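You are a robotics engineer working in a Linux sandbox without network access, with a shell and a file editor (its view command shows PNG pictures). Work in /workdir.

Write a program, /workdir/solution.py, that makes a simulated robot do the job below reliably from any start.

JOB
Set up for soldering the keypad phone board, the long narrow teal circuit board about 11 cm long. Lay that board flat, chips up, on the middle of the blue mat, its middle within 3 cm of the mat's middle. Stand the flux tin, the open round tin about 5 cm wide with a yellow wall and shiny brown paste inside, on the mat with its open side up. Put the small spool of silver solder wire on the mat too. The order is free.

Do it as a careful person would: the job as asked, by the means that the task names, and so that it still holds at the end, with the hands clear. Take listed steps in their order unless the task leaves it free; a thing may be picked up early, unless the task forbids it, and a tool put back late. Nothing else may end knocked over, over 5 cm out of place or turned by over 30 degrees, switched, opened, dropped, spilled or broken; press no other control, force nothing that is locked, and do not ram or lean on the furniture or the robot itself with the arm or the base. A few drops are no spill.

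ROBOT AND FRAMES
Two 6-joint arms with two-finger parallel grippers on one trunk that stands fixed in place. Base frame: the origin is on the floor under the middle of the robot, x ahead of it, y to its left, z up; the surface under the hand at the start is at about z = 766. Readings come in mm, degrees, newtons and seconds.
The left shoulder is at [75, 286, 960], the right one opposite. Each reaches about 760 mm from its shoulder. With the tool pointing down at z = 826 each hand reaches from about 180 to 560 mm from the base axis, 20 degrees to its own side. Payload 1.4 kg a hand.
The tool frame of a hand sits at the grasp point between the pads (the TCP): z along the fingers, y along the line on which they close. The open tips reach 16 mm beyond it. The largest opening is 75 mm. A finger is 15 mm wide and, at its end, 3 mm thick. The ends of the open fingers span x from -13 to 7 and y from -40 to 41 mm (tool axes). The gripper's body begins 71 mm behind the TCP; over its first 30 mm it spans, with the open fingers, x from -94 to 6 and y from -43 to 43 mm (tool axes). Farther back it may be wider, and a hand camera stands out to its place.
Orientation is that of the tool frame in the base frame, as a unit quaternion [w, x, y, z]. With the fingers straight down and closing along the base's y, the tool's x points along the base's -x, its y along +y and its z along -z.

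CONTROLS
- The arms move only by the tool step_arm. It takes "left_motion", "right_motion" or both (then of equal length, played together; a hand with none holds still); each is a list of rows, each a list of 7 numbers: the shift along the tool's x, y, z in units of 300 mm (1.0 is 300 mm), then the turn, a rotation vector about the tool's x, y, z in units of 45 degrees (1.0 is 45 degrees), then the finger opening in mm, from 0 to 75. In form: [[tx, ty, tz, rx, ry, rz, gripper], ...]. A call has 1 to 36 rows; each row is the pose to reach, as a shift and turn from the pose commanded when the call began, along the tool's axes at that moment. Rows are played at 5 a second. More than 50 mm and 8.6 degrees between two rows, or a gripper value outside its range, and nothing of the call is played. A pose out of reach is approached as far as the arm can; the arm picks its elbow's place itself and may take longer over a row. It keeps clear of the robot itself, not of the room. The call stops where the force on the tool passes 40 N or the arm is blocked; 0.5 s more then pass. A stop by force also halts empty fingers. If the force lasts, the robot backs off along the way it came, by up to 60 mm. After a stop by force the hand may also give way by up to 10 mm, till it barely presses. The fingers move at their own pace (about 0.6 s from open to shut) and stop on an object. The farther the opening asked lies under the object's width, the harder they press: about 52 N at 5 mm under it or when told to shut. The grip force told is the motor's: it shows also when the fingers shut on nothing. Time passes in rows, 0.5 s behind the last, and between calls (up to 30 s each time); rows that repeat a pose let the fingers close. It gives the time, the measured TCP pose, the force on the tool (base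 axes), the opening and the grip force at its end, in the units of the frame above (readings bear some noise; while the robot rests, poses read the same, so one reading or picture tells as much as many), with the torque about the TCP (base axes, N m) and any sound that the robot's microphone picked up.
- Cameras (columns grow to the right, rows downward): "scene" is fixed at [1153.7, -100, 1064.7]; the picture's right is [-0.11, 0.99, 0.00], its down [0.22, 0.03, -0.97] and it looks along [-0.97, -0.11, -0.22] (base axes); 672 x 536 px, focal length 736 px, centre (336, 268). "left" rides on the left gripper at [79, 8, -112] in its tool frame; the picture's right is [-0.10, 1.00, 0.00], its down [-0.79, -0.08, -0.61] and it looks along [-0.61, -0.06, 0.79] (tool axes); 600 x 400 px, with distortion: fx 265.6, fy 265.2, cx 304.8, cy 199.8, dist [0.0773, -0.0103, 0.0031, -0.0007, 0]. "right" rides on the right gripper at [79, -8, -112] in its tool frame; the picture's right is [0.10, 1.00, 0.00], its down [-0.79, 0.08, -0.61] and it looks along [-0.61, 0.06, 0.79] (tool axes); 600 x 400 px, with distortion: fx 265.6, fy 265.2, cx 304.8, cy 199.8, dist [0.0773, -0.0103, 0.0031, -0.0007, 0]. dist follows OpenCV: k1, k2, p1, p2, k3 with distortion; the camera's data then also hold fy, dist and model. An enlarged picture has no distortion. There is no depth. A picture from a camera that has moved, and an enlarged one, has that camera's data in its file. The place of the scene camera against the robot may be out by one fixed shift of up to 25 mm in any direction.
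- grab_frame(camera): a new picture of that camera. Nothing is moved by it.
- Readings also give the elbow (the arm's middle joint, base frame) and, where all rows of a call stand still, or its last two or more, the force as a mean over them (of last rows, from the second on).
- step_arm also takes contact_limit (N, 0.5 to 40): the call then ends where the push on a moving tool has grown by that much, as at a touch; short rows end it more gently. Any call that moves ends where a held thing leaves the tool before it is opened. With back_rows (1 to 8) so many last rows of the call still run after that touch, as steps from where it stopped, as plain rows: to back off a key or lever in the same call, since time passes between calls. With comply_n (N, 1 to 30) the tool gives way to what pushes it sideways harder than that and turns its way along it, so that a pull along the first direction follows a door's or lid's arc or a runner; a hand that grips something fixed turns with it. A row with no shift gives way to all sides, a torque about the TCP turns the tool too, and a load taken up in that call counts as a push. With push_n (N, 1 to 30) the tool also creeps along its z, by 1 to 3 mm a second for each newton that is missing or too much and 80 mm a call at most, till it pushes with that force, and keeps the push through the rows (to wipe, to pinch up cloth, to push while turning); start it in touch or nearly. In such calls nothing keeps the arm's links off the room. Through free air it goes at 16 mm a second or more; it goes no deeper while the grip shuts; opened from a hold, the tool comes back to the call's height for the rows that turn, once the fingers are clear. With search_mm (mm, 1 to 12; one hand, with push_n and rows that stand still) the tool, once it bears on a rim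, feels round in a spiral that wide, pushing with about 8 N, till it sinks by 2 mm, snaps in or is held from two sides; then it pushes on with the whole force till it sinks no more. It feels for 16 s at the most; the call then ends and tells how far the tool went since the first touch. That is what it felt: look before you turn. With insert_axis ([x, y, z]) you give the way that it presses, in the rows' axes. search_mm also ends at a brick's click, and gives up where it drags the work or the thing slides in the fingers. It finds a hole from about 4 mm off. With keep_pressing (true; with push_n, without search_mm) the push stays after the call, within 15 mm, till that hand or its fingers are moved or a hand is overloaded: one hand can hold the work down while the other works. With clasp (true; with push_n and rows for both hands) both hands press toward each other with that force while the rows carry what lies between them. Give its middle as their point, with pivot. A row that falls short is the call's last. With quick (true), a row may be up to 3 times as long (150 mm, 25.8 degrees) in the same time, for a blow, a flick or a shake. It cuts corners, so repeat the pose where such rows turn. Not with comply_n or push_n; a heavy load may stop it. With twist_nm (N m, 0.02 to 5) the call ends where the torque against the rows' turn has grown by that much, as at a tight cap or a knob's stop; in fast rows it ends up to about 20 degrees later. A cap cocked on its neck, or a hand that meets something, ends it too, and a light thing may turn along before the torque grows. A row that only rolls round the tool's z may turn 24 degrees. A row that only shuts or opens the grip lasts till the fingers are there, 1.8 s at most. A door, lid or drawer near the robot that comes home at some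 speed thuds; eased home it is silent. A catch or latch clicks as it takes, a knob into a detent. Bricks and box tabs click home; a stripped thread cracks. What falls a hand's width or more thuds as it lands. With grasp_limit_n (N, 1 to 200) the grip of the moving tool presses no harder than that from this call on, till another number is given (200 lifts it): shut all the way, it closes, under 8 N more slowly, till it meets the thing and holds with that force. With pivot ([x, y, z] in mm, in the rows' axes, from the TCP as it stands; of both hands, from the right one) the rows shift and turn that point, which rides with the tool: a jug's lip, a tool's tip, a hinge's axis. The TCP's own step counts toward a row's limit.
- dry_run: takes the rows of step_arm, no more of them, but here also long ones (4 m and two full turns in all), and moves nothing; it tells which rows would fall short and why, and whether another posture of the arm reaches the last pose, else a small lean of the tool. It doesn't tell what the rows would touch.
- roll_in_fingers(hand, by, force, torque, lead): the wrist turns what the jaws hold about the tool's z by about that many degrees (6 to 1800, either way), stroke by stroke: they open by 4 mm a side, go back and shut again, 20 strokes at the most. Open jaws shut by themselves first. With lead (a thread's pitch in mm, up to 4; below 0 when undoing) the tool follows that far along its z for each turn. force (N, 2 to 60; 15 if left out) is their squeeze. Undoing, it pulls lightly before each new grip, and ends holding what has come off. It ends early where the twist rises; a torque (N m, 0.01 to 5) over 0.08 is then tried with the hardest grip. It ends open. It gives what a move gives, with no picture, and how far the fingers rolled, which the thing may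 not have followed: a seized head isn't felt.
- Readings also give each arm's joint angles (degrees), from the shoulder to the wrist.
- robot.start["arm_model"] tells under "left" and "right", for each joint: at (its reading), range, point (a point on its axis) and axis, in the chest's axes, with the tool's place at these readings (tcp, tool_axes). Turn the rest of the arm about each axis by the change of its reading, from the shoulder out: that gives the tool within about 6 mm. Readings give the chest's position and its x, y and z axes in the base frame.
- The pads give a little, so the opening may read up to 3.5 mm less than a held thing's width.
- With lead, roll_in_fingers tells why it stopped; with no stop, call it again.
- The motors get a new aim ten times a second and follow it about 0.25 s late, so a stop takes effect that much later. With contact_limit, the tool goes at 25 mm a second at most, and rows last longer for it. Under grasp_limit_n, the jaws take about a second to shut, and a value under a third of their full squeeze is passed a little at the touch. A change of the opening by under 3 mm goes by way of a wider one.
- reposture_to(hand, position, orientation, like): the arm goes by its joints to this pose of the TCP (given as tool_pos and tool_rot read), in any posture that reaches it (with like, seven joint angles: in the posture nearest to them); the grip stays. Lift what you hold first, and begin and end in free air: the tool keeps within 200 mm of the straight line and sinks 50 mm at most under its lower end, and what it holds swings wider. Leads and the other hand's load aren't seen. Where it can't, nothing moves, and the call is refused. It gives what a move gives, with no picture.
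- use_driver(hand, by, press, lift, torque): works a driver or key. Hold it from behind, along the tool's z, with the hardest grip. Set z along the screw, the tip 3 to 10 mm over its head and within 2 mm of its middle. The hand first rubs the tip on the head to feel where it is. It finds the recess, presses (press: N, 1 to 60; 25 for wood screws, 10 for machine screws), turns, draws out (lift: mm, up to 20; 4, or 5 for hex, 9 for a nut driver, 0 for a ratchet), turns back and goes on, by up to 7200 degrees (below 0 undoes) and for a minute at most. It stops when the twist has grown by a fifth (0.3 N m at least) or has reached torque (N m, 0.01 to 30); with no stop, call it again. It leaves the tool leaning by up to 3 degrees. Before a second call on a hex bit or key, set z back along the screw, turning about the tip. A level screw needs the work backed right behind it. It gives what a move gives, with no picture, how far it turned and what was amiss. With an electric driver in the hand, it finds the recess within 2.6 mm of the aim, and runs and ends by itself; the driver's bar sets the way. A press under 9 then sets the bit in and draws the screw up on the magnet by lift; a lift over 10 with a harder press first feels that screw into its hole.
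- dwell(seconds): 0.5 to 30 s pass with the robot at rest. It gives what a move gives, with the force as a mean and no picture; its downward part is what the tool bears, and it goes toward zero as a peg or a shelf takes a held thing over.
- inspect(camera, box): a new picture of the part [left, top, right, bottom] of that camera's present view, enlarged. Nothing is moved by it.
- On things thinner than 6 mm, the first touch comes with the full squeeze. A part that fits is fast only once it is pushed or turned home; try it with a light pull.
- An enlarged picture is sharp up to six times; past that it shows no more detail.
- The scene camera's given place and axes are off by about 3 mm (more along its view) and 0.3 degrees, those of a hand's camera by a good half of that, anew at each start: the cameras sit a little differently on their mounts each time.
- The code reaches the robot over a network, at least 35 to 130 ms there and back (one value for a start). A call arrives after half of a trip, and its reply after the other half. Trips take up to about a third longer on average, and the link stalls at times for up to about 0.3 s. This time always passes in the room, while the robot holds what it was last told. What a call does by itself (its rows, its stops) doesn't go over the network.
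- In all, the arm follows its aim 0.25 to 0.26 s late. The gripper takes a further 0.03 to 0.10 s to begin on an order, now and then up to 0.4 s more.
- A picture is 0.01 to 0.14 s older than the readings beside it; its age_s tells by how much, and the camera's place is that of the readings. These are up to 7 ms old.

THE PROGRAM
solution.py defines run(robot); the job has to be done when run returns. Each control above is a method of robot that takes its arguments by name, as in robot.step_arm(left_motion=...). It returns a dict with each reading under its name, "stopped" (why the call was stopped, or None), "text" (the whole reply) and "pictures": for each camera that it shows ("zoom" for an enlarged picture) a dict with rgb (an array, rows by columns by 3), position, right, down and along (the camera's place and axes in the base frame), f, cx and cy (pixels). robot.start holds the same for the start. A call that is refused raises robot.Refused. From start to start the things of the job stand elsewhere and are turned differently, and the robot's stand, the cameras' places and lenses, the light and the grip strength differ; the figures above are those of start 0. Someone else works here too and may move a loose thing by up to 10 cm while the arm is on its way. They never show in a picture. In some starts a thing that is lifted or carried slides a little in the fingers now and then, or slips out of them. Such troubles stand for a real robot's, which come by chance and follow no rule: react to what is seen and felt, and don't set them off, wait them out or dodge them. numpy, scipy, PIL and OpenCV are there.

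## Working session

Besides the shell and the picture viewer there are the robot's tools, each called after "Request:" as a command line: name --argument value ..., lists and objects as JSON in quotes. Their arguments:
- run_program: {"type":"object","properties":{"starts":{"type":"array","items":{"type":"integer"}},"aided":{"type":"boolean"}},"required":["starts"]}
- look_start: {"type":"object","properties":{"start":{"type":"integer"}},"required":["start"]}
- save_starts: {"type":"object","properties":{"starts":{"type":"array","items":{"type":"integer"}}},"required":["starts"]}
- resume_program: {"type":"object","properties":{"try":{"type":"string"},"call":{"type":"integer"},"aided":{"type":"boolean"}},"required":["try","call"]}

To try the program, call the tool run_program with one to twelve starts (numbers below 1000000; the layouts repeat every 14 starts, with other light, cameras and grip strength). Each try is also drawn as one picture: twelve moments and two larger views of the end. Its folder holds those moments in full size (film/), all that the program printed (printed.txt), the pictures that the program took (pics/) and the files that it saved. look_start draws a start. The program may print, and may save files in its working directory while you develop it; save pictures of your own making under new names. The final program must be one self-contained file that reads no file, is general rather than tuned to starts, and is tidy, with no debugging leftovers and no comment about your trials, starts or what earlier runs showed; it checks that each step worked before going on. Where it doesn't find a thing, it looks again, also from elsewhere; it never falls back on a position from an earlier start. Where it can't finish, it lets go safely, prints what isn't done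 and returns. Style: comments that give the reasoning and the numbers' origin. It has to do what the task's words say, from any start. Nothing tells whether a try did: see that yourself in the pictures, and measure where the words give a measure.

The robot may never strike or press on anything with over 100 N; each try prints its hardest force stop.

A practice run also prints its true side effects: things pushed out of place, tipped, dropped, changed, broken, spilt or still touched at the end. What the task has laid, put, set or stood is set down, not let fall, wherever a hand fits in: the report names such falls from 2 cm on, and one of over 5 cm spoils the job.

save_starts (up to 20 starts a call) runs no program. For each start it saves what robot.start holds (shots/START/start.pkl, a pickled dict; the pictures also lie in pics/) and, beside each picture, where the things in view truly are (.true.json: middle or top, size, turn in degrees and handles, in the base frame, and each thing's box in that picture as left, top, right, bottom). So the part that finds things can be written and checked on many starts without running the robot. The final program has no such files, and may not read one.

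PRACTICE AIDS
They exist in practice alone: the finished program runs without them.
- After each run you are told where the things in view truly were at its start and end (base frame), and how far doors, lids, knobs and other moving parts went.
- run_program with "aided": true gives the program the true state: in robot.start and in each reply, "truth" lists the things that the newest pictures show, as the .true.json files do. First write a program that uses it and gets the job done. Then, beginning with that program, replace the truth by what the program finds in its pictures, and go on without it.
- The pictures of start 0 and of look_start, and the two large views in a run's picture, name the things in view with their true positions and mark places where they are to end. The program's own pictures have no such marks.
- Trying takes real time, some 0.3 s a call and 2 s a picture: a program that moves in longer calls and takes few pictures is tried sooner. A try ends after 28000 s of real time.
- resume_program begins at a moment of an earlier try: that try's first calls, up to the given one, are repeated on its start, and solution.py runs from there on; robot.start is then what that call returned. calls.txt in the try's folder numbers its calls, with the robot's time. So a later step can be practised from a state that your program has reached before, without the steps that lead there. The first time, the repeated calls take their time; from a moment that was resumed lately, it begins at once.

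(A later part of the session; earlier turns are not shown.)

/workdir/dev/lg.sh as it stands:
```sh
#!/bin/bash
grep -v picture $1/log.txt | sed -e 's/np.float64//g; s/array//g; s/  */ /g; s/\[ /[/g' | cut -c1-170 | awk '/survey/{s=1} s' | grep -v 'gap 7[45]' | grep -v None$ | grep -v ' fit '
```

```bash
cd /workdir && cat src/p5_job.py src/dbg.py
```

```text
# ------------------------------------------------------------------ planning

Grasp = namedtuple("Grasp", "turn lean opening")    # turn: the hand's yaw less the thing's
Plan = namedtuple("Plan", "thing pose grasp target lift room")

HOVER = 50.0            # fingertips this high pass over everything on and next to the mat
TIPS = 16.0             # the fingertips' reach beyond the TCP


def hand_pose(thing, pose, grasp, above=0.0):
    """The hand's pose for holding the thing at `pose`, or that much higher."""
    axes = attitude(pose[3] + grasp.turn, grasp.lean)
    # Leaning, the finger's heel, 7 mm behind the tool's axis, is its lowest point.
    rise = thing.tip_height + above + 7 * np.sin(np.radians(grasp.lean))
    return pose[:3] + rise * UP - TIPS * axes[:, 2], axes


def hand_points(thing, grasp):
    """Points, in the thing's frame, of the space that the fingers sweep and of the camera."""
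    parts = [box((55, 80, 105), (-40, -10, 20), (-90,))]
    # Cross-sections of a finger: along the tool's z, its front edge and its thickness.
    for z, front, thickness in ((16, -5, 3), (9, -12, 6), (1, -20, 8), (-9, -30, 12), (-20, -41, 18)):
        across = np.linspace(thing.width / 2, grasp.opening / 2 + thickness, 4)
        parts.append(box(np.linspace(front, 7, 5), np.r_[across, -across], (z,)))
    position, axes = hand_pose(thing, np.zeros(4), grasp)
    return position + np.vstack(parts) @ axes.T


def underside(thing):
    """Points all over the thing's footprint, closer together than a cable is wide."""
    outline = thing.outline.astype(np.float32)
    inner = [point for point in box(range(-48, 49, 6), range(-24, 25, 6), (0,))
             if cv2.pointPolygonTest(outline, point[:2], False) > 0]
    return np.vstack([line_edges(outline, 0.0, 4.0)[0], inner])


class Planner:
    """Chooses how to take one thing, where to put it and how high to carry it."""
    AMPLE = 8.0     # room beyond this is no gain: the hand keeps within about 4 mm of its aim

    def __init__(self, arm, bench, poses, thing):
        self.arm, self.bench, self.thing, self.pose = arm, bench, thing, poses[thing]
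        self.clutter = Clutter(bench, poses, thing)

    def reachable(self, pose, grasp, bend=20.0):
        return all(self.arm.reaches(*hand_pose(self.thing, pose, grasp, above), bend) for above in (HOVER, 0))

    def least_lean(self, grip_turn):
        """Leaning the hand lengthens its reach. None if even a nearly straight arm won't do."""
        for bend, lean in product((30, 20), range(self.thing.least_lean, 43, 3)):
            if self.reachable(self.pose, Grasp(grip_turn, lean, 0), bend):
                return lean
        return None

    def grasps(self):
        """(room, grasp) for each way of taking it that is in reach, the best first."""
        way = self.pose[:2] - self.arm.pivots[0, :2]
        outward = np.degrees(np.arctan2(way[1], way[0]))
        found = []
        for grip_turn in self.thing.grip_turns:
            # Facing outward from the shoulder, the wrist and the camera stay over the mat.
            askew = abs(wrap(self.pose[3] + grip_turn - outward))
            lean = self.least_lean(grip_turn) if askew < 110 else None
            for slack in () if lean is None else (22, 16, 10):
                grasp = Grasp(grip_turn, lean, self.thing.width + slack)
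                room = self.clutter.clearance(placed(hand_points(self.thing, grasp), self.pose))
                found.append((0.1 * lean + 0.02 * askew - 0.2 * slack - min(room, self.AMPLE), room, grasp))
        return [option[1:] for option in sorted(found)]

    def places(self):
        """Where its middle may go, and what each place costs, in mm of room."""
        bench, cells = self.bench, np.s_[::3, ::3]
        spots = bench.grid.xy[cells].reshape(-1, 2)
        off_middle = np.linalg.norm(spots - bench.middle, axis=1)
        if isinstance(self.thing, Board):
            return spots[off_middle < Board.leeway - 5], 0.35 * off_middle[off_middle < Board.leeway - 5]
        # Well inside the mat, off the board's place, on smooth mat rather than in its little trays.
        allowed = (bench.inset[cells].ravel() > self.thing.inset + 14) & (off_middle > 85)
        spots, rough = spots[allowed], blur(np.abs(bench.texture), 12)[cells].ravel()[allowed]
        # Best near by, with nothing on the way that it would have to be lifted over.
        ways = np.linspace(self.pose[:2], spots, 20, axis=1)
        crossing = self.bench.grid.read(self.clutter.room[1], ways[:, 4:]).min(1) < self.thing.width / 2
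        return spots, 0.03 * np.linalg.norm(spots - self.pose[:2], axis=1) + 60 * rough + 3 * crossing

    def target(self, grasp):
        """(room, pose) of the best place for it in this grasp, or None."""
        spots, costs = self.places()
        points = np.vstack([underside(self.thing), hand_points(self.thing, grasp)])
        points = points[points[:, 2] < Clutter.TALLEST]
        options = []
        for swing in range(-90, 91, 10 if isinstance(self.thing, Board) else 30):
            poses = np.c_[spots, np.tile([MAT_Z, self.pose[3] + swing], (len(spots), 1))]
            rooms = self.clutter.clearance(placed(points, poses))
            totals = costs + 0.02 * abs(swing) - np.minimum(rooms, 1.5 * self.AMPLE)
            options += [(totals[k], rooms[k], poses[k]) for k in np.argsort(totals)[:40:8]]
        for _, room, pose in sorted(options, key=lambda option: option[0]):
            if self.reachable(pose, grasp):
                return room, pose
        return None

    def lift(self, target):
        """The least height over the mat at which it clears all on its way, with 3 mm to
        spare. Carried low, a thing that slips out lands as it was held."""
        path = np.linspace(self.pose, target, 25)
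        for lift in Clutter.LEVELS[1:] + 3:
            path[:, 2] = MAT_Z + lift - 2
            if self.clutter.clearance(placed(underside(self.thing), path)).min() > 0:
                break
        return lift

    def plan(self):
        for room, grasp in self.grasps()[:6]:
            found = self.target(grasp)
            if found:
                return Plan(self.thing, self.pose, grasp, found[1], self.lift(found[1]), min(room, found[0]))
        return None


# ------------------------------------------------------------------- the job

class Job:
    # Where the hand looks from: x and y from the mat's middle, z, yaw. Together these
    # show the mat and the sheet beside it from several sides, past the fingers.
    SURVEY = [(-170, 0, 1000, 0), (-130, -90, 970, 0), (-10, -70, 920, 0), (-10, 70, 910, 0),
              (-60, 190, 900, 30), (-130, 140, 950, 20), (-70, 50, 945, 5)]
    SECOND_LOOK = [(-150, 60, 960, 35), (0, 150, 900, 40), (40, 20, 900, -10), (-90, -130, 930, -20)]
    SQUEEZE = 20.0      # ample for things of a few tens of grams, and kind to the board's edge

    def __init__(self, robot):
        self.robot, self.arm, self.idle = robot, Arm(robot, "right"), Arm(robot, "left")
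        self.things = [Board(), Tin(), Spool()]
        self.middle, self.bench, self.poses = None, None, {}

    def prepare(self):
        """Finds the mat roughly, and draws the left arm back, then aside, out of the right one's way."""
        pictures = self.robot.start["pictures"]
        self.middle = rough_mat_middle([View(pictures["scene"])] + [
            View(pictures[arm.side], arm.reading, arm.gap) for arm in (self.arm, self.idle)])
        x, y, z = self.idle.pose[0]
        for position in ((x - 20, y, max(z, 1000)), (190, max(y, 120), 1005), (180, 300, 1005)):
            self.idle.move(np.array(position), attitude(0, 0))

    def views_from(self, stations):
        views = []
        self.arm.opening = Arm.OPEN
        for dx, dy, z, yaw in stations:
            position = np.array([*(self.middle + [dx, dy]), z])
            leaning = (attitude(yaw, lean) for lean in range(0, 46, 5))
            axes = next((axes for axes in leaning if self.arm.reaches(position, axes)), None)
            if axes is not None:
                self.arm.move(position, axes)
                views.append(self.arm.look())
        return views

    def survey(self):
        """Maps the bench and finds the things; looks from more places if any is missing."""
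        last, self.poses = self.poses, {}
        for stations in (self.SURVEY, self.SECOND_LOOK + self.SURVEY):
            try:
                self.bench = Bench(self.views_from(stations), self.middle)
            except Trouble as trouble:
                print("Looking again:", trouble)
                continue
            self.middle, self.arm.error = self.bench.middle, self.bench.views[-1].error
            found = {thing: thing.find(self.bench, last.get(thing)) for thing in self.things}
            self.poses = {thing: pose for thing, pose in found.items()
                          if pose is not None and thing.stayed(self.bench.views, pose)}
            DBG('survey', self.middle, self.arm.error, list(found.values())); SAVE(self)
            if len(self.poses) == len(self.things):
                return

    def fault(self, thing):
        """What is still wrong with a thing as last surveyed, or None."""
        if thing not in self.poses:
            return "was not found"
        pose = self.poses[thing]
        off_middle = np.linalg.norm(pose[:2] - self.middle)
        if isinstance(thing, Board):
            if off_middle > thing.leeway:
                return "lies %.0f mm from the mat's middle" % off_middle
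        elif self.bench.grid.read(self.bench.inset, pose) < thing.inset:
            return "is not wholly on the mat"
        elif off_middle < 70 and self.fault(self.things[0]):
            return "is where the board has to go"
        if pose[2] > MAT_Z + 2.5:
            return "rests on something"
        return None

    def look_at(self, thing, pose):
        """Looks from close by. That corrects the hand's pose; returns the thing's."""
        view = self.arm.look()
        located = self.bench.locate(view, self.arm.error)
        seen, score = thing.search([view], pose, 9)
        DBG('  look', located, view.stat, view.error, seen, round(score, 2))
        if score < thing.least_score - 0.05:
            raise Trouble("it is no longer where it was")
        # Without the floor's texture to go by, the thing itself is the landmark.
        if not located:
            view.set_error(view.error + np.r_[pose[:2] - seen[:2], 0, 0, 0, 0])
            seen[:2] = pose[:2]
        self.arm.error = view.error
        return seen

    def check_hold(self, thing):
        # The pads give by up to 3.5 mm.
        if not -4.5 < self.arm.gap - thing.width < 2.5:
            raise Trouble("the fingers are %.0f mm apart, not its %.0f" % (self.arm.gap, thing.width))

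    def land(self, position, axes):
        """Brings the hand down until it bears on the floor, which should be at this pose."""
        self.arm.settle(position + 5 * UP, axes, 3.0, stride=4)
        early = self.arm.touch_down(position, axes) - position[2]
        if early > 6:
            raise Trouble("the hand met something %.0f mm over the floor" % early)

    def take(self, plan):
        """Grips the thing; returns the pose at which it lay."""
        arm, thing, grasp = self.arm, plan.thing, plan.grasp
        pose = np.array([*plan.pose[:2], min(plan.pose[2], self.bench.floor_at(plan.pose)), plan.pose[3]])
        arm.opening = grasp.opening
        # Look from the hover, and again with the fingertips just above its top.
        for above, stride in ((HOVER, 25), (thing.height - thing.tip_height + 10, 10)):
            arm.settle(*hand_pose(thing, pose, grasp, above), 4.0, stride)
            pose = self.look_at(thing, pose)
        if thing.tip_height:
            arm.settle(*hand_pose(thing, pose, grasp), 2.5, stride=5)
        else:
            self.land(*hand_pose(thing, pose, grasp))
        arm.grip(0, grasp_limit_n=self.SQUEEZE)
        self.check_hold(thing)
        return pose

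    def carry(self, plan, pose):
        arm, thing, grasp = self.arm, plan.thing, plan.grasp
        first, last = (np.array([*end[:2], MAT_Z + plan.lift, end[3]]) for end in (pose, plan.target))
        arm.settle(*hand_pose(thing, first, grasp), 4.0, stride=5)
        self.check_hold(thing)
        # Short legs, as each one also makes up for the arm's sag.
        legs = np.ceil(max(np.linalg.norm(last[:2] - first[:2]) / 30, abs(last[3] - first[3]) / 12, 1))
        for waypoint in np.linspace(first, last, int(legs) + 1)[1:]:
            arm.move(*hand_pose(thing, waypoint, grasp), stride=8)
            self.check_hold(thing)

    def set_down(self, plan):
        arm, thing, grasp = self.arm, plan.thing, plan.grasp
        view = arm.look()
        self.bench.locate(view, arm.error)
        DBG('  over', view.stat, view.error)
        arm.error = view.error
        self.land(*hand_pose(thing, plan.target, grasp))
        self.check_hold(thing)
        arm.relax()
        arm.grip(grasp.opening)

    def withdraw(self):
        """Rises straight up to the hover height; at full stretch it leans the hand to get there."""
        position, axes = self.arm.pose
        position[2] = max(position[2], MAT_Z + HOVER + TIPS)
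        leaning = [axes @ turn([0, -lean, 0]) for lean in (0, 3, 6, 9)]
        axes = next((axes for axes in leaning if self.arm.reaches(position, axes, 10)), axes)
        self.arm.settle(position, axes, 8.0, stride=8)

    def let_go(self):
        """Sets down whatever is between the fingers, where the hand is."""
        arm = self.arm
        arm.relax()
        # Fingers that have just lost a thing go on closing, so the gap is read only now.
        if arm.opening == 0 and arm.gap > 3:
            arm.touch_down(*arm.pose)
            arm.relax()
            arm.grip(min(arm.gap + 16, Arm.OPEN))

    def next_plan(self, failures):
        """The plan for the first thing that has room, putting off any that has failed three times."""
        best = None
        for thing in sorted(self.poses, key=lambda thing: failures.count(thing) // 3):
            plan = Planner(self.arm, self.bench, self.poses, thing).plan() if self.fault(thing) else None
            DBG('plan', thing.name, plan and plan[1:])
            if plan and plan.room >= 3:
                return plan
            if plan and (best is None or plan.room > best.room):
                best = plan
        return best

    def work(self):
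        self.prepare()
        self.survey()
        failures = []
        # Three moves do the job; the rest are for things that slip or that someone shifts.
        for _ in range(12):
            plan = self.next_plan(failures)
            if plan is None:
                return
            try:
                self.carry(plan, self.take(plan))
                self.set_down(plan)
                self.poses[plan.thing] = plan.target
            except Trouble as trouble:
                print("The %s has to be tried again: %s." % (plan.thing.name, trouble))
                failures.append(plan.thing)
                self.let_go()
            self.withdraw()
            self.survey()


def run(robot):
    job = Job(robot)
    try:
        job.work()
    except (Trouble, robot.Refused) as trouble:
        print("Giving up:", trouble)
        try:
            job.let_go()
            job.withdraw()
        except (Trouble, robot.Refused) as trouble:
            print("The hand could not get clear:", trouble)
    faults = [(thing.name, job.fault(thing)) for thing in job.things if job.fault(thing)]
    for name, fault in faults:
        print("Not done: the %s %s." % (name, fault))
    if not faults:
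        print("Done: the board lies on the mat's middle; the tin and the spool are on the mat.")


import pickle, time
np.set_printoptions(precision=1, suppress=True, linewidth=200)
_T = time.process_time(); _N = [0]
def DBG(*a):
    with open('log.txt', 'a') as f: print('%4.0f' % (time.process_time() - _T), *a, file=f)
def SAVE(job):
    B = job.bench; im = B.image[:, :, ::-1].astype('u1').copy()
    C = Clutter(B, job.poses, None)
    H = np.sum(C.masks, 0); col = cv2.applyColorMap((H * 50).astype('u1'), cv2.COLORMAP_AUTUMN); im[H > 0] = im[H > 0] // 2 + col[H > 0] // 2
    cv2.drawContours(im, cv2.findContours(B.on_mat.astype('u1'), 0, 2)[0], -1, (0, 255, 0))
    cv2.imwrite('map%d.png' % _N[0], np.hstack([B.image[:, :, ::-1].astype('u1'), im])); _N[0] += 1
_look = Arm.look
_L = []
def look(self):
    r = self.robot.grab_frame(camera=self.side)["pictures"][self.side]
    _L.append((r, self.reading, self.gap, self.error.copy())); DBG('      picture', len(_L) - 1)
    view = View(r, self.reading, self.gap); view.set_error(self.error); return view
Arm.look = look
_run = run
def run(robot):
    try: _run(robot)
    finally: pickle.dump((robot.start, _L), open('views.pkl', 'wb'))
```

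```bash
cd /workdir && for s in 5 6; do echo == $s; dev/lg.sh runs/009_start$s | grep -v play; done; cat runs/009_start*/log.txt | grep -c SHORT; cat runs/009_start*/log.txt | grep stayed | awk '{print $3,$NF}' | sort | awk '{a[$1]=a[$1]" "$2} END{for(k in a) print k, a[k]}'
```

```text
== 5
 28 survey [501.8 -128.6] [-7. 1.9 1.2 -0.8 -2.8 -2.2] [([494.5, -29. , 771. , 0. ]), ([369.7, 80.8, 766. , 0. ]), ([433.7, 89.1, 767. , 5.9])]
 30 plan keypad phone board (([494.5, -29. , 771. , 0. ]), Grasp(turn=0, lean=15, opening=59.0), ([502.7, -128.2, 770. , 20. ]), (11.0), (11.58759880065918))
 30 look True (93, 107) [-7. 0.5 1.4 -0.4 -2.8 -2.6] [494.9 -29. 770. 0. ] 0.73
 30 look True (59, 69) [-7. 0.3 1.2 -0.5 -2.8 -2.6] [495.3 -29. 770. 0. ] 0.72
 30 down -0.3 1.3 1.7
 30 down -0.6 6.0 3.5
 30 down -0.9 10.7 6.3
 30 over (43, 49) [-8.2 0.4 1.5 -0.9 -2.4 -2.3]
 30 down -0.7 0.8 1.7
 30 down -1.2 5.3 4.4
 30 down -1.5 10.0 5.5
 37 stayed keypad phone board 0.52
 37 stayed flux tin 0.82
 37 stayed solder spool 0.44
 37 survey [502.4 -129.4] [-7.6 1.9 1.5 -0.7 -2.5 -2.3] [([497.4, -128.6, 770.5, 20.5]), ([369.7, 81.2, 766. , 0. ]), ([433.7, 89.5, 767. , 7.1])]
 39 plan flux tin (([369.7, 81.2, 766. , 0. ]), Grasp(turn=30, lean=9, opening=68.0), ([397.8, -13.6, 770. , 30. ]), (11.0), (12.0))
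 39 look True (81, 92) [-7.5 1.6 -0.3 -0.2 -2.9 -2.7] [369.7 81.2 766. 0. ] 0.94
 39 look True (58, 66) [-7. 1.4 -0.8 -0.1 -3.1 -2.6] [369.7 81.2 766. 0. ] 0.93
 39 over (57, 66) [-8.5 0.9 -0.2 -0.8 -2.9 -2.2]
 39 down -2.8 -2.2 0.4
 39 down -3.9 1.7 3.0
 39 down -4.1 6.5 5.4
 39 down -4.3 11.3 7.0
 46 stayed keypad phone board 0.51
 46 stayed flux tin 0.72
 46 stayed solder spool 0.47
 46 survey [502.8 -129.4] [-7.2 1.4 2.4 -0.8 -2.5 -2.2] [([497.8, -128.6, 770.5, 20.5]), ([397.4, -15.5, 770. , 30. ]), ([433.7, 89.1, 767. , 5.9])]
 47 plan solder spool (([433.7, 89.1, 767. , 5.9]), Grasp(turn=0, lean=21, opening=61.0), ([488.4, -8.4, 770. , 5.9]), (11.0), (11.0))
 48 look True (74, 87) [-8.3 2.8 1.4 0.3 -2.7 -2.5] [434.5 89.9 766. 7.1] 0.43
 48 look True (66, 75) [-10.3 4.3 1.5 0.3 -2.8 -2.2] [434.5 89.9 766. 5.9] 0.53
 48 over (54, 63) [-9. 2.5 1.6 -0.2 -2.8 -2.3]
 48 down -5.4 -3.6 0.9
 48 down -5.9 0.9 4.7
 48 down -6.1 5.7 5.2
 48 down -6.4 10.4 5.6
 55 stayed keypad phone board 0.52
 55 stayed flux tin 0.72
 55 stayed solder spool 0.46
 55 survey [502.9 -129.4] [-7.1 2.2 2.5 -0.8 -2.5 -2.2] [([498.2, -128.6, 770.5, 20.5]), ([397.7, -15.2, 770.5, 30. ]), ([485.4, -10.3, 770. , 5.9])]
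== 6
 29 survey [504.7 -126.6] [-5.2 1.8 0.1 -0.6 -1.3 1.7] [([495.9, -26.5, 770.5, 0.6]), ([405.6, 69.8, 766.5, 0. ]), ([464.7, 81.6, 766. , 90. ])]
 31 plan keypad phone board (([495.9, -26.5, 770.5, 0.6]), Grasp(turn=0, lean=12, opening=59.0), ([502.7, -126.9, 770. , 20.6]), (11.0), (11.996898651123047))
 31 look True (113, 120) [-6.1 1.8 -0.3 -0.7 -1.3 1.7] [496.3 -26.5 770. 0.6] 0.78
 31 look True (71, 83) [-6.2 1.5 -0.2 -0.7 -1.4 1.6] [496.3 -26.5 770. 0.6] 0.76
 31 down 0.8 1.5 -0.1
 31 down -0.6 5.1 3.4
 31 down -0.8 9.9 4.2
 31 over (39, 48) [-5.7 0.3 0.5 -0.8 -1.3 1.6]
 31 down -1.0 0.6 2.7
 31 down -1.4 5.2 4.4
 31 down -1.7 9.9 6.2
 37 stayed keypad phone board 0.52
 37 stayed flux tin 0.82
 37 stayed solder spool 0.38
 37 survey [504. -126.5] [-6.1 1.8 0.5 -0.5 -1. 1.7] [([498.6, -127.3, 770.5, 20.6]), ([405.3, 70.5, 766. , 0. ]), ([464.4, 82. , 766. , 91.2])]
 39 plan flux tin (([405.3, 70.5, 766. , 0. ]), Grasp(turn=30, lean=9, opening=56.0), ([403.7, -11.6, 770. , 30. ]), (11.0), (7.990699768066406))
 39 look True (83, 96) [-4.1 -1.1 -1.6 -0.7 -1.4 1.2] [405.3 70.5 766. 0. ] 0.94
 39 look True (64, 77) [-4.2 -2.1 -2.2 -0.8 -1.5 1.2] [405.3 70.9 766. 0. ] 0.94
 39 over (67, 76) [-4.7 -0.9 -1.3 -0.7 -1.7 1.6]
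 39 down -0.9 -1.2 0.3
 39 down -3.5 1.2 3.7
 39 down -3.8 5.9 4.6
 39 down -4.0 10.7 6.7
 45 stayed keypad phone board 0.52
 45 stayed flux tin 0.81
 45 stayed solder spool 0.39
 45 survey [504.6 -126.8] [-5.7 1.9 0.1 -0.6 -1.1 1.9] [([499. , -127.3, 770.5, 20.6]), ([403.3, -11.6, 770. , 30. ]), ([464.4, 82. , 765.5, 91.2])]
 47 plan solder spool (([464.4, 82. , 765.5, 91.2]), Grasp(turn=0, lean=27, opening=61.0), ([499. , -5.5, 770. , 91.2]), (11.0), (37.0))
 47 look True (12, 16) [-1.9 -1.5 -2.2 -0.9 -2.1 1.3] [464. 81.6 765.5 90. ] 0.49
 47 look True (13, 17) [-2. -2.7 -2. -0.1 -2.4 1. ] [463.6 82.4 765.5 91.2] 0.48
 47 over (47, 53) [-3.5 0.6 -1.8 -1. -2. 1.5]
 47 down -2.1 -4.1 0.1
 47 down -6.8 -3.8 1.3
 47 down -7.1 0.9 4.3
 47 down -7.3 5.7 5.2
 47 down -7.7 10.3 4.6
 54 stayed keypad phone board 0.52
 54 stayed flux tin 0.81
 54 stayed solder spool 0.54
 54 survey [503.8 -127.2] [-6. 1.5 0.7 -0.7 -1. 1.6] [([498.6, -127.7, 770.5, 20.6]), ([402.9, -11.6, 770. , 30. ]), ([498.7, 0.5, 771. , 91.2])]
0
flux  0.72 0.72 0.74 0.75 0.75 0.76 0.77 0.78 0.78 0.79 0.79 0.79 0.79 0.8 0.81 0.81 0.81 0.82 0.82 0.82 0.82 0.83 0.84 0.84
solder  0.31 0.33 0.34 0.34 0.35 0.35 0.36 0.36 0.37 0.38 0.39 0.39 0.39 0.41 0.41 0.43 0.44 0.45 0.46 0.47 0.5 0.5 0.5 0.54
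keypad  0.47 0.48 0.48 0.48 0.48 0.49 0.49 0.49 0.5 0.5 0.5 0.5 0.5 0.51 0.51 0.52 0.52 0.52 0.52 0.52 0.52 0.52 0.52 0.53
```

Request:
run_program --starts '[12,13,14,15,16,17,18,19]'

```text
start 12: the program ran to its end; ended at 251 s after 126 calls; force stops 0; side effects: none; picture: runs/010_start12/film.png
truly, at the start (base frame, mm): keypad phone board middle [451.0, -78.0, 771.0], turned -90.0 degrees; soldering mat middle [464.0, -178.0, 768.0], turned -83.0 degrees; flux tin middle [303.0, 5.0, 772.0], turned 173.0 degrees; solder spool middle [419.0, 43.0, 781.0], turned -90.0 degrees; hot air wand middle [332.0, 181.0, 902.0], turned -96.0 degrees; red test plug middle [330.0, 132.0, 811.0], turned -99.0 degrees; black test plug middle [321.0, 142.0, 805.0], turned -99.0 degrees; meter range dial middle [374.0, 143.0, 802.0], turned to -0.0 degrees (shut -120.0, open 120.0); sim holder middle [350.0, -126.0, 772.0], turned -83.0 degrees; meter max button middle [408.0, 112.0, 802.0], slid to -0.0 (shut 0.0, open 2.0); shield can middle [374.0, -134.0, 772.0], turned -83.0 degrees; phone main board middle [372.0, -117.0, 771.0], turned -83.0 degrees; iron temperature knob middle [301.0, 262.0, 849.0], turned to 0.0 degrees (shut -120.0, open 120.0); soldering iron middle [317.0, -237.0, 776.0], turned -23.0 degrees; multimeter middle [407.0, 136.0, 781.0], turned -99.0 degrees; meter hold button middle [416.0, 163.0, 798.0], slid to -0.0 (shut 0.0, open 2.0)
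truly, at the end (base frame, mm): keypad phone board middle [457.0, -175.0, 771.0], turned -81.0 degrees; soldering mat middle [464.0, -178.0, 768.0], turned -83.0 degrees; flux tin middle [348.0, -64.0, 776.0], turned 113.0 degrees; solder spool middle [456.0, -47.0, 784.0], turned -91.0 degrees; shield can middle [374.0, -134.0, 772.0], turned -83.0 degrees; phone main board middle [372.0, -117.0, 771.0], turned -83.0 degrees; sim holder middle [350.0, -126.0, 772.0], turned -83.0 degrees; air flow knob middle [298.0, 312.0, 849.0], turned to -120.0 degrees (shut -120.0, open 120.0); iron temperature knob middle [301.0, 262.0, 849.0], turned to 0.0 degrees (shut -120.0, open 120.0); hot air temperature knob middle [293.0, 362.0, 849.0], turned to -120.0 degrees (shut -120.0, open 120.0); soldering iron middle [316.0, -237.0, 776.0], turned -23.0 degrees; hot air wand middle [332.0, 181.0, 902.0], turned -96.0 degrees; desoldering braid reel middle [567.0, -162.0, 775.0], turned -90.0 degrees; hot air switch middle [301.0, 305.0, 801.0], slid to -0.0 (shut 0.0, open 12.0); iron switch middle [304.0, 261.0, 801.0], slid to -0.0 (shut 0.0, open 12.0); brass heat sink middle [540.0, -34.0, 774.0], turned -90.0 degrees
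truly, parts that move: meter range dial turns from -120 (shut) to 120 (open) degrees: -0 at the start, -0 to -0 on the way, -0 at the end; meter max button slides from 0 (shut) to 2 (open) mm: -0 at the start, -0 to -0 on the way, -0 at the end; iron temperature knob turns from -120 (shut) to 120 (open) degrees: 0 at the start, 0 to 0 on the way, 0 at the end; meter hold button slides from 0 (shut) to 2 (open) mm: -0 at the start, -0 to -0 on the way, -0 at the end; air flow knob turns from -120 (shut) to 120 (open) degrees: -120 at the start, -120 to -120 on the way, -120 at the end; iron switch slides from 0 (shut) to 12 (open) mm: -0 at the start, -0 to -0 on the way, -0 at the end; hot air temperature knob turns from -120 (shut) to 120 (open) degrees: -120 at the start, -120 to -120 on the way, -120 at the end; hot air switch slides from 0 (shut) to 12 (open) mm: -0 at the start, -0 to -0 on the way, -0 at the end
Done: the board lies on the mat's middle; the tin and the spool are on the mat.

start 13: the program ran to its end; ended at 244 s after 129 calls; force stops 0; side effects: none; picture: runs/010_start13/film.png
truly, at the start (base frame, mm): keypad phone board middle [451.0, -78.0, 771.0], turned -90.0 degrees; soldering mat middle [464.0, -178.0, 768.0], turned -83.0 degrees; flux tin middle [337.0, 9.0, 772.0], turned -166.0 degrees; solder spool middle [419.0, 43.0, 781.0], turned -90.0 degrees; hot air wand middle [332.0, 181.0, 902.0], turned -96.0 degrees; red test plug middle [330.0, 132.0, 811.0], turned -99.0 degrees; black test plug middle [321.0, 142.0, 805.0], turned -99.0 degrees; meter range dial middle [374.0, 143.0, 802.0], turned to -0.0 degrees (shut -120.0, open 120.0); meter max button middle [408.0, 112.0, 802.0], slid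 to -0.0 (shut 0.0, open 2.0); soldering iron middle [317.0, -237.0, 776.0], turned -23.0 degrees; shield can middle [374.0, -134.0, 772.0], turned -83.0 degrees; sim holder middle [350.0, -126.0, 772.0], turned -83.0 degrees; phone main board middle [372.0, -117.0, 771.0], turned -83.0 degrees; multimeter middle [407.0, 136.0, 781.0], turned -99.0 degrees; meter hold button middle [416.0, 163.0, 798.0], slid to -0.0 (shut 0.0, open 2.0); iron temperature knob middle [301.0, 262.0, 849.0], turned to 0.0 degrees (shut -120.0, open 120.0)
truly, at the end (base frame, mm): keypad phone board middle [455.0, -174.0, 771.0], turned -80.0 degrees; soldering mat middle [464.0, -178.0, 768.0], turned -83.0 degrees; flux tin middle [360.0, -65.0, 776.0], turned -167.0 degrees; solder spool middle [445.0, -47.0, 784.0], turned -89.0 degrees; shield can middle [374.0, -134.0, 772.0], turned -83.0 degrees; phone main board middle [372.0, -117.0, 771.0], turned -83.0 degrees; sim holder middle [350.0, -126.0, 772.0], turned -83.0 degrees; iron temperature knob middle [301.0, 262.0, 849.0], turned to 0.0 degrees (shut -120.0, open 120.0); hot air wand middle [332.0, 181.0, 902.0], turned -96.0 degrees; soldering iron middle [317.0, -237.0, 776.0], turned -23.0 degrees; hot air switch middle [301.0, 305.0, 801.0], slid to -0.0 (shut 0.0, open 12.0); iron switch middle [304.0, 261.0, 801.0], slid to -0.0 (shut 0.0, open 12.0); desoldering braid reel middle [567.0, -162.0, 775.0], turned -90.0 degrees; brass heat sink middle [540.0, -34.0, 774.0], turned -90.0 degrees; cleaning toothbrush middle [535.0, -254.0, 777.0], turned -73.0 degrees; dirty usb cable middle [404.0, -317.0, 771.0]
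truly, parts that move: meter range dial turns from -120 (shut) to 120 (open) degrees: -0 at the start, -0 to -0 on the way, -0 at the end; meter max button slides from 0 (shut) to 2 (open) mm: -0 at the start, -0 to -0 on the way, -0 at the end; meter hold button slides from 0 (shut) to 2 (open) mm: -0 at the start, -0 to -0 on the way, -0 at the end; iron temperature knob turns from -120 (shut) to 120 (open) degrees: 0 at the start, 0 to 0 on the way, 0 at the end; hot air switch slides from 0 (shut) to 12 (open) mm: -0 at the start, -0 to -0 on the way, -0 at the end; iron switch slides from 0 (shut) to 12 (open) mm: -0 at the start, -0 to -0 on the way, -0 at the end; uv torch button slides from 0 (shut) to 2 (open) mm: -0 at the start, -0 to -0 on the way, -0 at the end; air flow knob turns from -120 (shut) to 120 (open) degrees: -120 at the start, -120 to -120 on the way, -120 at the end
Done: the board lies on the mat's middle; the tin and the spool are on the mat.

start 14: the program ran to its end; ended at 297 s after 154 calls; force stops 0; side effects: none; picture: runs/010_start14/film.png
truly, at the start (base frame, mm): keypad phone board middle [451.0, -78.0, 771.0], turned -90.0 degrees; soldering mat middle [464.0, -178.0, 768.0], turned -83.0 degrees; flux tin middle [354.0, 17.0, 772.0], turned -162.0 degrees; solder spool middle [419.0, 43.0, 781.0], turned -90.0 degrees; hot air wand middle [332.0, 181.0, 902.0], turned -96.0 degrees; shield can middle [374.0, -134.0, 772.0], turned -83.0 degrees; sim holder middle [350.0, -126.0, 772.0], turned -83.0 degrees; soldering iron middle [317.0, -237.0, 776.0], turned -23.0 degrees; phone main board middle [372.0, -117.0, 771.0], turned -83.0 degrees; red test plug middle [330.0, 132.0, 811.0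], turned -99.0 degrees; black test plug middle [321.0, 142.0, 805.0], turned -99.0 degrees; dirty usb cable middle [403.0, -317.0, 771.0]; meter range dial middle [374.0, 143.0, 802.0], turned to -0.0 degrees (shut -120.0, open 120.0); meter max button middle [408.0, 112.0, 802.0], slid to -0.0 (shut 0.0, open 2.0); red backing film middle [415.0, -340.0, 770.0], turned -90.0 degrees; round opening pick middle [395.0, -350.0, 770.0], turned -90.0 degrees
truly, at the end (base frame, mm): keypad phone board middle [453.0, -176.0, 771.0], turned -82.0 degrees; soldering mat middle [464.0, -177.0, 768.0], turned -83.0 degrees; flux tin middle [436.0, -59.0, 776.0], turned -160.0 degrees; solder spool middle [364.0, -48.0, 779.0], turned -90.0 degrees; shield can middle [374.0, -134.0, 772.0], turned -83.0 degrees; phone main board middle [372.0, -117.0, 771.0], turned -83.0 degrees; sim holder middle [350.0, -126.0, 772.0], turned -83.0 degrees; air flow knob middle [298.0, 312.0, 849.0], turned to -120.0 degrees (shut -120.0, open 120.0); iron temperature knob middle [301.0, 262.0, 849.0], turned to 0.0 degrees (shut -120.0, open 120.0); soldering iron middle [316.0, -237.0, 776.0], turned -23.0 degrees; hot air wand middle [332.0, 181.0, 902.0], turned -96.0 degrees; hot air switch middle [301.0, 305.0, 801.0], slid to -0.0 (shut 0.0, open 12.0); desoldering braid reel middle [567.0, -162.0, 775.0], turned -90.0 degrees; iron switch middle [304.0, 261.0, 801.0], slid to -0.0 (shut 0.0, open 12.0); brass heat sink middle [540.0, -34.0, 774.0], turned -90.0 degrees; cleaning toothbrush middle [535.0, -254.0, 777.0], turned -73.0 degrees
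truly, parts that move: meter range dial turns from -120 (shut) to 120 (open) degrees: -0 at the start, -0 to -0 on the way, -0 at the end; meter max button slides from 0 (shut) to 2 (open) mm: -0 at the start, -0 to -0 on the way, -0 at the end; iron temperature knob turns from -120 (shut) to 120 (open) degrees: 0 at the start, 0 to 0 on the way, 0 at the end; air flow knob turns from -120 (shut) to 120 (open) degrees: -120 at the start, -120 to -120 on the way, -120 at the end; hot air switch slides from 0 (shut) to 12 (open) mm: -0 at the start, -0 to -0 on the way, -0 at the end; iron switch slides from 0 (shut) to 12 (open) mm: -0 at the start, -0 to -0 on the way, -0 at the end; uv torch button slides from 0 (shut) to 2 (open) mm: -0 at the start, -0 to -0 on the way, -0 at the end; meter hold button slides from 0 (shut) to 2 (open) mm: -0 at the start, -0 to -0 on the way, -0 at the end
The keypad phone board has to be tried again: stopped in row 6 (right hand): the held thing left the tool.
Done: the board lies on the mat's middle; the tin and the spool are on the mat.

start 15: the program ran to its end; ended at 263 s after 132 calls; force stops 0; side effects: none; picture: runs/010_start15/film.png
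truly, at the start (base frame, mm): keypad phone board middle [451.0, -28.0, 771.0], turned -90.0 degrees; soldering mat middle [464.0, -128.0, 768.0], turned -83.0 degrees; flux tin middle [335.0, 54.0, 772.0], turned 128.0 degrees; solder spool middle [419.0, 93.0, 781.0], turned -90.0 degrees; hot air wand middle [332.0, 231.0, 902.0], turned -96.0 degrees; soldering iron middle [317.0, -187.0, 776.0], turned -23.0 degrees; sim holder middle [350.0, -76.0, 772.0], turned -83.0 degrees; shield can middle [374.0, -84.0, 772.0], turned -83.0 degrees; phone main board middle [372.0, -67.0, 771.0], turned -83.0 degrees; red test plug middle [331.0, 182.0, 811.0], turned -99.0 degrees; black test plug middle [321.0, 192.0, 805.0], turned -99.0 degrees; meter range dial middle [374.0, 193.0, 802.0], turned to -0.0 degrees (shut -120.0, open 120.0); meter max button middle [408.0, 162.0, 802.0], slid to -0.0 (shut 0.0, open 2.0); iron temperature knob middle [301.0, 312.0, 849.0], turned to 0.0 degrees (shut -120.0, open 120.0); dirty usb cable middle [403.0, -267.0, 771.0]; meter hold button middle [416.0, 213.0, 798.0], slid to -0.0 (shut 0.0, open 2.0)
truly, at the end (base frame, mm): keypad phone board middle [459.0, -124.0, 771.0], turned -80.0 degrees; soldering mat middle [464.0, -128.0, 768.0], turned -83.0 degrees; flux tin middle [360.0, -15.0, 776.0], turned 128.0 degrees; solder spool middle [455.0, 5.0, 784.0], turned -90.0 degrees; shield can middle [374.0, -84.0, 772.0], turned -83.0 degrees; phone main board middle [372.0, -67.0, 771.0], turned -83.0 degrees; sim holder middle [350.0, -76.0, 772.0], turned -83.0 degrees; iron temperature knob middle [301.0, 312.0, 849.0], turned to 0.0 degrees (shut -120.0, open 120.0); hot air wand middle [332.0, 231.0,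 902.0], turned -96.0 degrees; air flow knob middle [298.0, 362.0, 849.0], turned to -120.0 degrees (shut -120.0, open 120.0); soldering iron middle [316.0, -187.0, 776.0], turned -23.0 degrees; desoldering braid reel middle [567.0, -112.0, 775.0], turned -90.0 degrees; iron switch middle [304.0, 311.0, 801.0], slid to -0.0 (shut 0.0, open 12.0); hot air switch middle [301.0, 355.0, 801.0], slid to -0.0 (shut 0.0, open 12.0); brass heat sink middle [540.0, 16.0, 774.0], turned -90.0 degrees; cleaning toothbrush middle [535.0, -204.0, 777.0], turned -73.0 degrees
truly, parts that move: meter range dial turns from -120 (shut) to 120 (open) degrees: -0 at the start, -0 to -0 on the way, -0 at the end; meter max button slides from 0 (shut) to 2 (open) mm: -0 at the start, -0 to -0 on the way, -0 at the end; iron temperature knob turns from -120 (shut) to 120 (open) degrees: 0 at the start, 0 to 0 on the way, 0 at the end; meter hold button slides from 0 (shut) to 2 (open) mm: -0 at the start, -0 to -0 on the way, -0 at the end; air flow knob turns from -120 (shut) to 120 (open) degrees: -120 at the start, -120 to -120 on the way, -120 at the end; iron switch slides from 0 (shut) to 12 (open) mm: -0 at the start, -0 to -0 on the way, -0 at the end; hot air switch slides from 0 (shut) to 12 (open) mm: -0 at the start, -0 to -0 on the way, -0 at the end; uv torch button slides from 0 (shut) to 2 (open) mm: -0 at the start, -0 to -0 on the way, -0 at the end
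Done: the board lies on the mat's middle; the tin and the spool are on the mat.

start 16: the program ran to its end; ended at 242 s after 125 calls; force stops 0; side effects: none; picture: runs/010_start16/film.png
truly, at the start (base frame, mm): keypad phone board middle [451.0, -28.0, 771.0], turned -90.0 degrees; soldering mat middle [464.0, -128.0, 768.0], turned -83.0 degrees; flux tin middle [331.0, 69.0, 772.0], turned 167.0 degrees; solder spool middle [419.0, 93.0, 781.0], turned -90.0 degrees; hot air wand middle [332.0, 231.0, 902.0], turned -96.0 degrees; red test plug middle [331.0, 182.0, 811.0], turned -99.0 degrees; black test plug middle [321.0, 192.0, 805.0], turned -99.0 degrees; soldering iron middle [317.0, -187.0, 776.0], turned -23.0 degrees; iron temperature knob middle [301.0, 312.0, 849.0], turned to 0.0 degrees (shut -120.0, open 120.0); meter range dial middle [374.0, 193.0, 802.0], turned to -0.0 degrees (shut -120.0, open 120.0); meter max button middle [408.0, 162.0, 802.0], slid to -0.0 (shut 0.0, open 2.0); sim holder middle [350.0, -76.0, 772.0], turned -83.0 degrees; shield can middle [374.0, -84.0, 772.0], turned -83.0 degrees; phone main board middle [372.0, -67.0, 771.0], turned -83.0 degrees; meter hold button middle [416.0, 213.0, 798.0], slid to -0.0 (shut 0.0, open 2.0); multimeter middle [407.0, 186.0, 781.0], turned -99.0 degrees
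truly, at the end (base frame, mm): keypad phone board middle [454.0, -124.0, 771.0], turned -80.0 degrees; soldering mat middle [464.0, -128.0, 768.0], turned -83.0 degrees; flux tin middle [355.0, -14.0, 776.0], turned 166.0 degrees; solder spool middle [446.0, 9.0, 779.0], turned -90.0 degrees; shield can middle [374.0, -84.0, 772.0], turned -83.0 degrees; phone main board middle [372.0, -67.0, 771.0], turned -83.0 degrees; sim holder middle [350.0, -76.0, 772.0], turned -83.0 degrees; hot air wand middle [332.0, 231.0, 902.0], turned -96.0 degrees; iron temperature knob middle [301.0, 312.0, 849.0], turned to 0.0 degrees (shut -120.0, open 120.0); air flow knob middle [298.0, 362.0, 849.0], turned to -120.0 degrees (shut -120.0, open 120.0); soldering iron middle [316.0, -187.0, 776.0], turned -23.0 degrees; hot air temperature knob middle [293.0, 412.0, 849.0], turned to -120.0 degrees (shut -120.0, open 120.0); iron switch middle [304.0, 311.0, 801.0], slid to -0.0 (shut 0.0, open 12.0); desoldering braid reel middle [567.0, -112.0, 775.0], turned -90.0 degrees; hot air switch middle [301.0, 355.0, 801.0], slid to -0.0 (shut 0.0, open 12.0); brass heat sink middle [540.0, 16.0, 774.0], turned -90.0 degrees
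truly, parts that move: iron temperature knob turns from -120 (shut) to 120 (open) degrees: 0 at the start, 0 to 0 on the way, 0 at the end; meter range dial turns from -120 (shut) to 120 (open) degrees: -0 at the start, -0 to -0 on the way, -0 at the end; meter max button slides from 0 (shut) to 2 (open) mm: -0 at the start, -0 to -0 on the way, -0 at the end; meter hold button slides from 0 (shut) to 2 (open) mm: -0 at the start, -0 to -0 on the way, -0 at the end; air flow knob turns from -120 (shut) to 120 (open) degrees: -120 at the start, -120 to -120 on the way, -120 at the end; iron switch slides from 0 (shut) to 12 (open) mm: -0 at the start, -0 to -0 on the way, -0 at the end; hot air temperature knob turns from -120 (shut) to 120 (open) degrees: -120 at the start, -120 to -120 on the way, -120 at the end; hot air switch slides from 0 (shut) to 12 (open) mm: -0 at the start, -0 to -0 on the way, -0 at the end
Done: the board lies on the mat's middle; the tin and the spool are on the mat.

start 17: the program ran to its end; ended at 270 s after 143 calls; force stops 0; side effects: none; picture: runs/010_start17/film.png
truly, at the start (base frame, mm): keypad phone board middle [501.0, -78.0, 771.0], turned -90.0 degrees; soldering mat middle [514.0, -178.0, 768.0], turned -83.0 degrees; flux tin middle [389.0, 26.0, 772.0], turned 112.0 degrees; solder spool middle [469.0, 43.0, 781.0], turned -90.0 degrees; soldering iron middle [367.0, -237.0, 776.0], turned -23.0 degrees; hot air wand middle [382.0, 181.0, 902.0], turned -96.0 degrees; sim holder middle [400.0, -126.0, 772.0], turned -83.0 degrees; shield can middle [424.0, -134.0, 772.0], turned -83.0 degrees; phone main board middle [422.0, -118.0, 771.0], turned -83.0 degrees; red test plug middle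 [380.0, 132.0, 811.0], turned -99.0 degrees; dirty usb cable middle [453.0, -317.0, 771.0]; black test plug middle [371.0, 142.0, 805.0], turned -99.0 degrees; round opening pick middle [445.0, -350.0, 770.0], turned -90.0 degrees; red backing film middle [465.0, -340.0, 770.0], turned -90.0 degrees; iron temperature knob middle [351.0, 262.0, 849.0], turned to 0.0 degrees (shut -120.0, open 120.0); meter range dial middle [424.0, 143.0, 802.0], turned to -0.0 degrees (shut -120.0, open 120.0)
truly, at the end (base frame, mm): keypad phone board middle [511.0, -175.0, 771.0], turned -70.0 degrees; soldering mat middle [514.0, -178.0, 768.0], turned -83.0 degrees; flux tin middle [407.0, -67.0, 776.0], turned 142.0 degrees; solder spool middle [495.0, -43.0, 779.0], turned -90.0 degrees; shield can middle [424.0, -134.0, 772.0], turned -83.0 degrees; phone main board middle [422.0, -118.0, 771.0], turned -83.0 degrees; sim holder middle [400.0, -126.0, 772.0], turned -83.0 degrees; soldering iron middle [366.0, -237.0, 776.0], turned -23.0 degrees; air flow knob middle [348.0, 312.0, 849.0], turned to -120.0 degrees (shut -120.0, open 120.0); hot air temperature knob middle [343.0, 362.0, 849.0], turned to -120.0 degrees (shut -120.0, open 120.0); iron temperature knob middle [351.0, 262.0, 849.0], turned to 0.0 degrees (shut -120.0, open 120.0); desoldering braid reel middle [617.0, -162.0, 775.0], turned -90.0 degrees; brass heat sink middle [590.0, -34.0, 774.0], turned -90.0 degrees; cleaning toothbrush middle [585.0, -254.0, 777.0], turned -73.0 degrees; dirty usb cable middle [453.0, -317.0, 771.0]; hot air wand middle [382.0, 181.0, 902.0], turned -96.0 degrees
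truly, parts that move: iron temperature knob turns from -120 (shut) to 120 (open) degrees: 0 at the start, 0 to 0 on the way, 0 at the end; meter range dial turns from -120 (shut) to 120 (open) degrees: -0 at the start, -0 to -0 on the way, -0 at the end; air flow knob turns from -120 (shut) to 120 (open) degrees: -120 at the start, -120 to -120 on the way, -120 at the end; hot air temperature knob turns from -120 (shut) to 120 (open) degrees: -120 at the start, -120 to -120 on the way, -120 at the end; hot air switch slides from 0 (shut) to 12 (open) mm: -0 at the start, -0 to -0 on the way, -0 at the end; iron switch slides from 0 (shut) to 12 (open) mm: -0 at the start, -0 to -0 on the way, -0 at the end; uv torch button slides from 0 (shut) to 2 (open) mm: -0 at the start, -0 to -0 on the way, -0 at the end; meter max button slides from 0 (shut) to 2 (open) mm: -0 at the start, -0 to -0 on the way, -0 at the end
Done: the board lies on the mat's middle; the tin and the spool are on the mat.

start 18: the program ran to its end; ended at 267 s after 136 calls; force stops 0; side effects: none; picture: runs/010_start18/film.png
truly, at the start (base frame, mm): keypad phone board middle [451.0, -28.0, 771.0], turned -90.0 degrees; soldering mat middle [464.0, -128.0, 768.0], turned -83.0 degrees; flux tin middle [351.0, 55.0, 772.0], turned 133.0 degrees; solder spool middle [419.0, 93.0, 781.0], turned -90.0 degrees; hot air wand middle [332.0, 231.0, 902.0], turned -96.0 degrees; red test plug middle [331.0, 182.0, 811.0], turned -99.0 degrees; black test plug middle [321.0, 192.0, 805.0], turned -99.0 degrees; meter max button middle [408.0, 162.0, 802.0], slid to -0.0 (shut 0.0, open 2.0); meter range dial middle [374.0, 193.0, 802.0], turned to -0.0 degrees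 (shut -120.0, open 120.0); multimeter middle [407.0, 186.0, 781.0], turned -99.0 degrees; meter hold button middle [416.0, 213.0, 798.0], slid to -0.0 (shut 0.0, open 2.0); soldering iron middle [317.0, -187.0, 776.0], turned -23.0 degrees; iron temperature knob middle [301.0, 312.0, 849.0], turned to 0.0 degrees (shut -120.0, open 120.0); sim holder middle [350.0, -76.0, 772.0], turned -83.0 degrees; phone main board middle [372.0, -67.0, 771.0], turned -83.0 degrees; shield can middle [374.0, -84.0, 772.0], turned -83.0 degrees
truly, at the end (base frame, mm): keypad phone board middle [460.0, -123.0, 771.0], turned -80.0 degrees; soldering mat middle [464.0, -128.0, 768.0], turned -83.0 degrees; flux tin middle [357.0, -18.0, 776.0], turned 132.0 degrees; solder spool middle [461.0, 12.0, 779.0], turned -89.0 degrees; shield can middle [374.0, -84.0, 772.0], turned -83.0 degrees; phone main board middle [372.0, -68.0, 771.0], turned -83.0 degrees; sim holder middle [350.0, -76.0, 772.0], turned -83.0 degrees; hot air wand middle [332.0, 231.0, 902.0], turned -96.0 degrees; iron temperature knob middle [301.0, 312.0, 849.0], turned to 0.0 degrees (shut -120.0, open 120.0); soldering iron middle [316.0, -187.0, 776.0], turned -23.0 degrees; iron switch middle [304.0, 311.0, 801.0], slid to -0.0 (shut 0.0, open 12.0); hot air switch middle [301.0, 355.0, 801.0], slid to -0.0 (shut 0.0, open 12.0); desoldering braid reel middle [567.0, -112.0, 775.0], turned -90.0 degrees; brass heat sink middle [540.0, 16.0, 774.0], turned -90.0 degrees; cleaning toothbrush middle [535.0, -204.0, 777.0], turned -73.0 degrees; dirty usb cable middle [404.0, -267.0, 771.0]
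truly, parts that move: meter max button slides from 0 (shut) to 2 (open) mm: -0 at the start, -0 to -0 on the way, -0 at the end; meter range dial turns from -120 (shut) to 120 (open) degrees: -0 at the start, -0 to -0 on the way, -0 at the end; meter hold button slides from 0 (shut) to 2 (open) mm: -0 at the start, -0 to -0 on the way, -0 at the end; iron temperature knob turns from -120 (shut) to 120 (open) degrees: 0 at the start, 0 to 0 on the way, 0 at the end; iron switch slides from 0 (shut) to 12 (open) mm: -0 at the start, -0 to -0 on the way, -0 at the end; hot air switch slides from 0 (shut) to 12 (open) mm: -0 at the start, -0 to -0 on the way, -0 at the end; uv torch button slides from 0 (shut) to 2 (open) mm: -0 at the start, -0 to -0 on the way, -0 at the end; air flow knob turns from -120 (shut) to 120 (open) degrees: -120 at the start, -120 to -120 on the way, -120 at the end
Done: the board lies on the mat's middle; the tin and the spool are on the mat.

start 19: the program ran to its end; ended at 242 s after 129 calls; force stops 0; side effects: none; picture: runs/010_start19/film.png
truly, at the start (base frame, mm): keypad phone board middle [501.0, -28.0, 771.0], turned -90.0 degrees; soldering mat middle [514.0, -128.0, 768.0], turned -83.0 degrees; flux tin middle [375.0, 81.0, 772.0], turned 171.0 degrees; solder spool middle [452.0, 92.0, 781.0], turned -173.0 degrees; hot air wand middle [382.0, 231.0, 902.0], turned -96.0 degrees; red test plug middle [381.0, 182.0, 811.0], turned -99.0 degrees; black test plug middle [371.0, 192.0, 805.0], turned -99.0 degrees; soldering iron middle [367.0, -187.0, 776.0], turned -23.0 degrees; sim holder middle [400.0, -76.0, 772.0], turned -83.0 degrees; meter range dial middle [424.0, 193.0, 802.0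], turned to -0.0 degrees (shut -120.0, open 120.0); shield can middle [424.0, -84.0, 772.0], turned -83.0 degrees; phone main board middle [422.0, -68.0, 771.0], turned -83.0 degrees; meter max button middle [458.0, 162.0, 802.0], slid to -0.0 (shut 0.0, open 2.0); iron temperature knob middle [351.0, 312.0, 849.0], turned to 0.0 degrees (shut -120.0, open 120.0); multimeter middle [457.0, 186.0, 781.0], turned -99.0 degrees; meter hold button middle [466.0, 213.0, 798.0], slid to -0.0 (shut 0.0, open 2.0)
truly, at the end (base frame, mm): keypad phone board middle [505.0, -128.0, 771.0], turned -70.0 degrees; soldering mat middle [514.0, -127.0, 768.0], turned -83.0 degrees; flux tin middle [411.0, -14.0, 776.0], turned -157.0 degrees; solder spool middle [509.0, -6.0, 784.0], turned -174.0 degrees; shield can middle [424.0, -84.0, 772.0], turned -83.0 degrees; phone main board middle [422.0, -67.0, 771.0], turned -83.0 degrees; sim holder middle [401.0, -76.0, 772.0], turned -83.0 degrees; soldering iron middle [366.0, -187.0, 776.0], turned -23.0 degrees; iron temperature knob middle [351.0, 312.0, 849.0], turned to 0.0 degrees (shut -120.0, open 120.0); hot air wand middle [382.0, 231.0, 902.0], turned -96.0 degrees; air flow knob middle [348.0, 362.0, 849.0], turned to -120.0 degrees (shut -120.0, open 120.0); desoldering braid reel middle [617.0, -112.0, 775.0], turned -90.0 degrees; brass heat sink middle [590.0, 16.0, 774.0], turned -90.0 degrees; cleaning toothbrush middle [585.0, -204.0, 777.0], turned -73.0 degrees; dirty usb cable middle [454.0, -267.0, 771.0]; contact eraser middle [566.0, -226.0, 773.0], turned -90.0 degrees
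truly, parts that move: meter range dial turns from -120 (shut) to 120 (open) degrees: -0 at the start, -0 to -0 on the way, -0 at the end; meter max button slides from 0 (shut) to 2 (open) mm: -0 at the start, -0 to -0 on the way, -0 at the end; iron temperature knob turns from -120 (shut) to 120 (open) degrees: 0 at the start, 0 to 0 on the way, 0 at the end; meter hold button slides from 0 (shut) to 2 (open) mm: -0 at the start, -0 to -0 on the way, -0 at the end; air flow knob turns from -120 (shut) to 120 (open) degrees: -120 at the start, -120 to -120 on the way, -120 at the end; iron switch slides from 0 (shut) to 12 (open) mm: -0 at the start, -0 to -0 on the way, -0 at the end; hot air switch slides from 0 (shut) to 12 (open) mm: -0 at the start, -0 to -0 on the way, -0 at the end; uv torch button slides from 0 (shut) to 2 (open) mm: -0 at the start, -0 to -0 on the way, -0 at the end
Done: the board lies on the mat's middle; the tin and the spool are on the mat.
```

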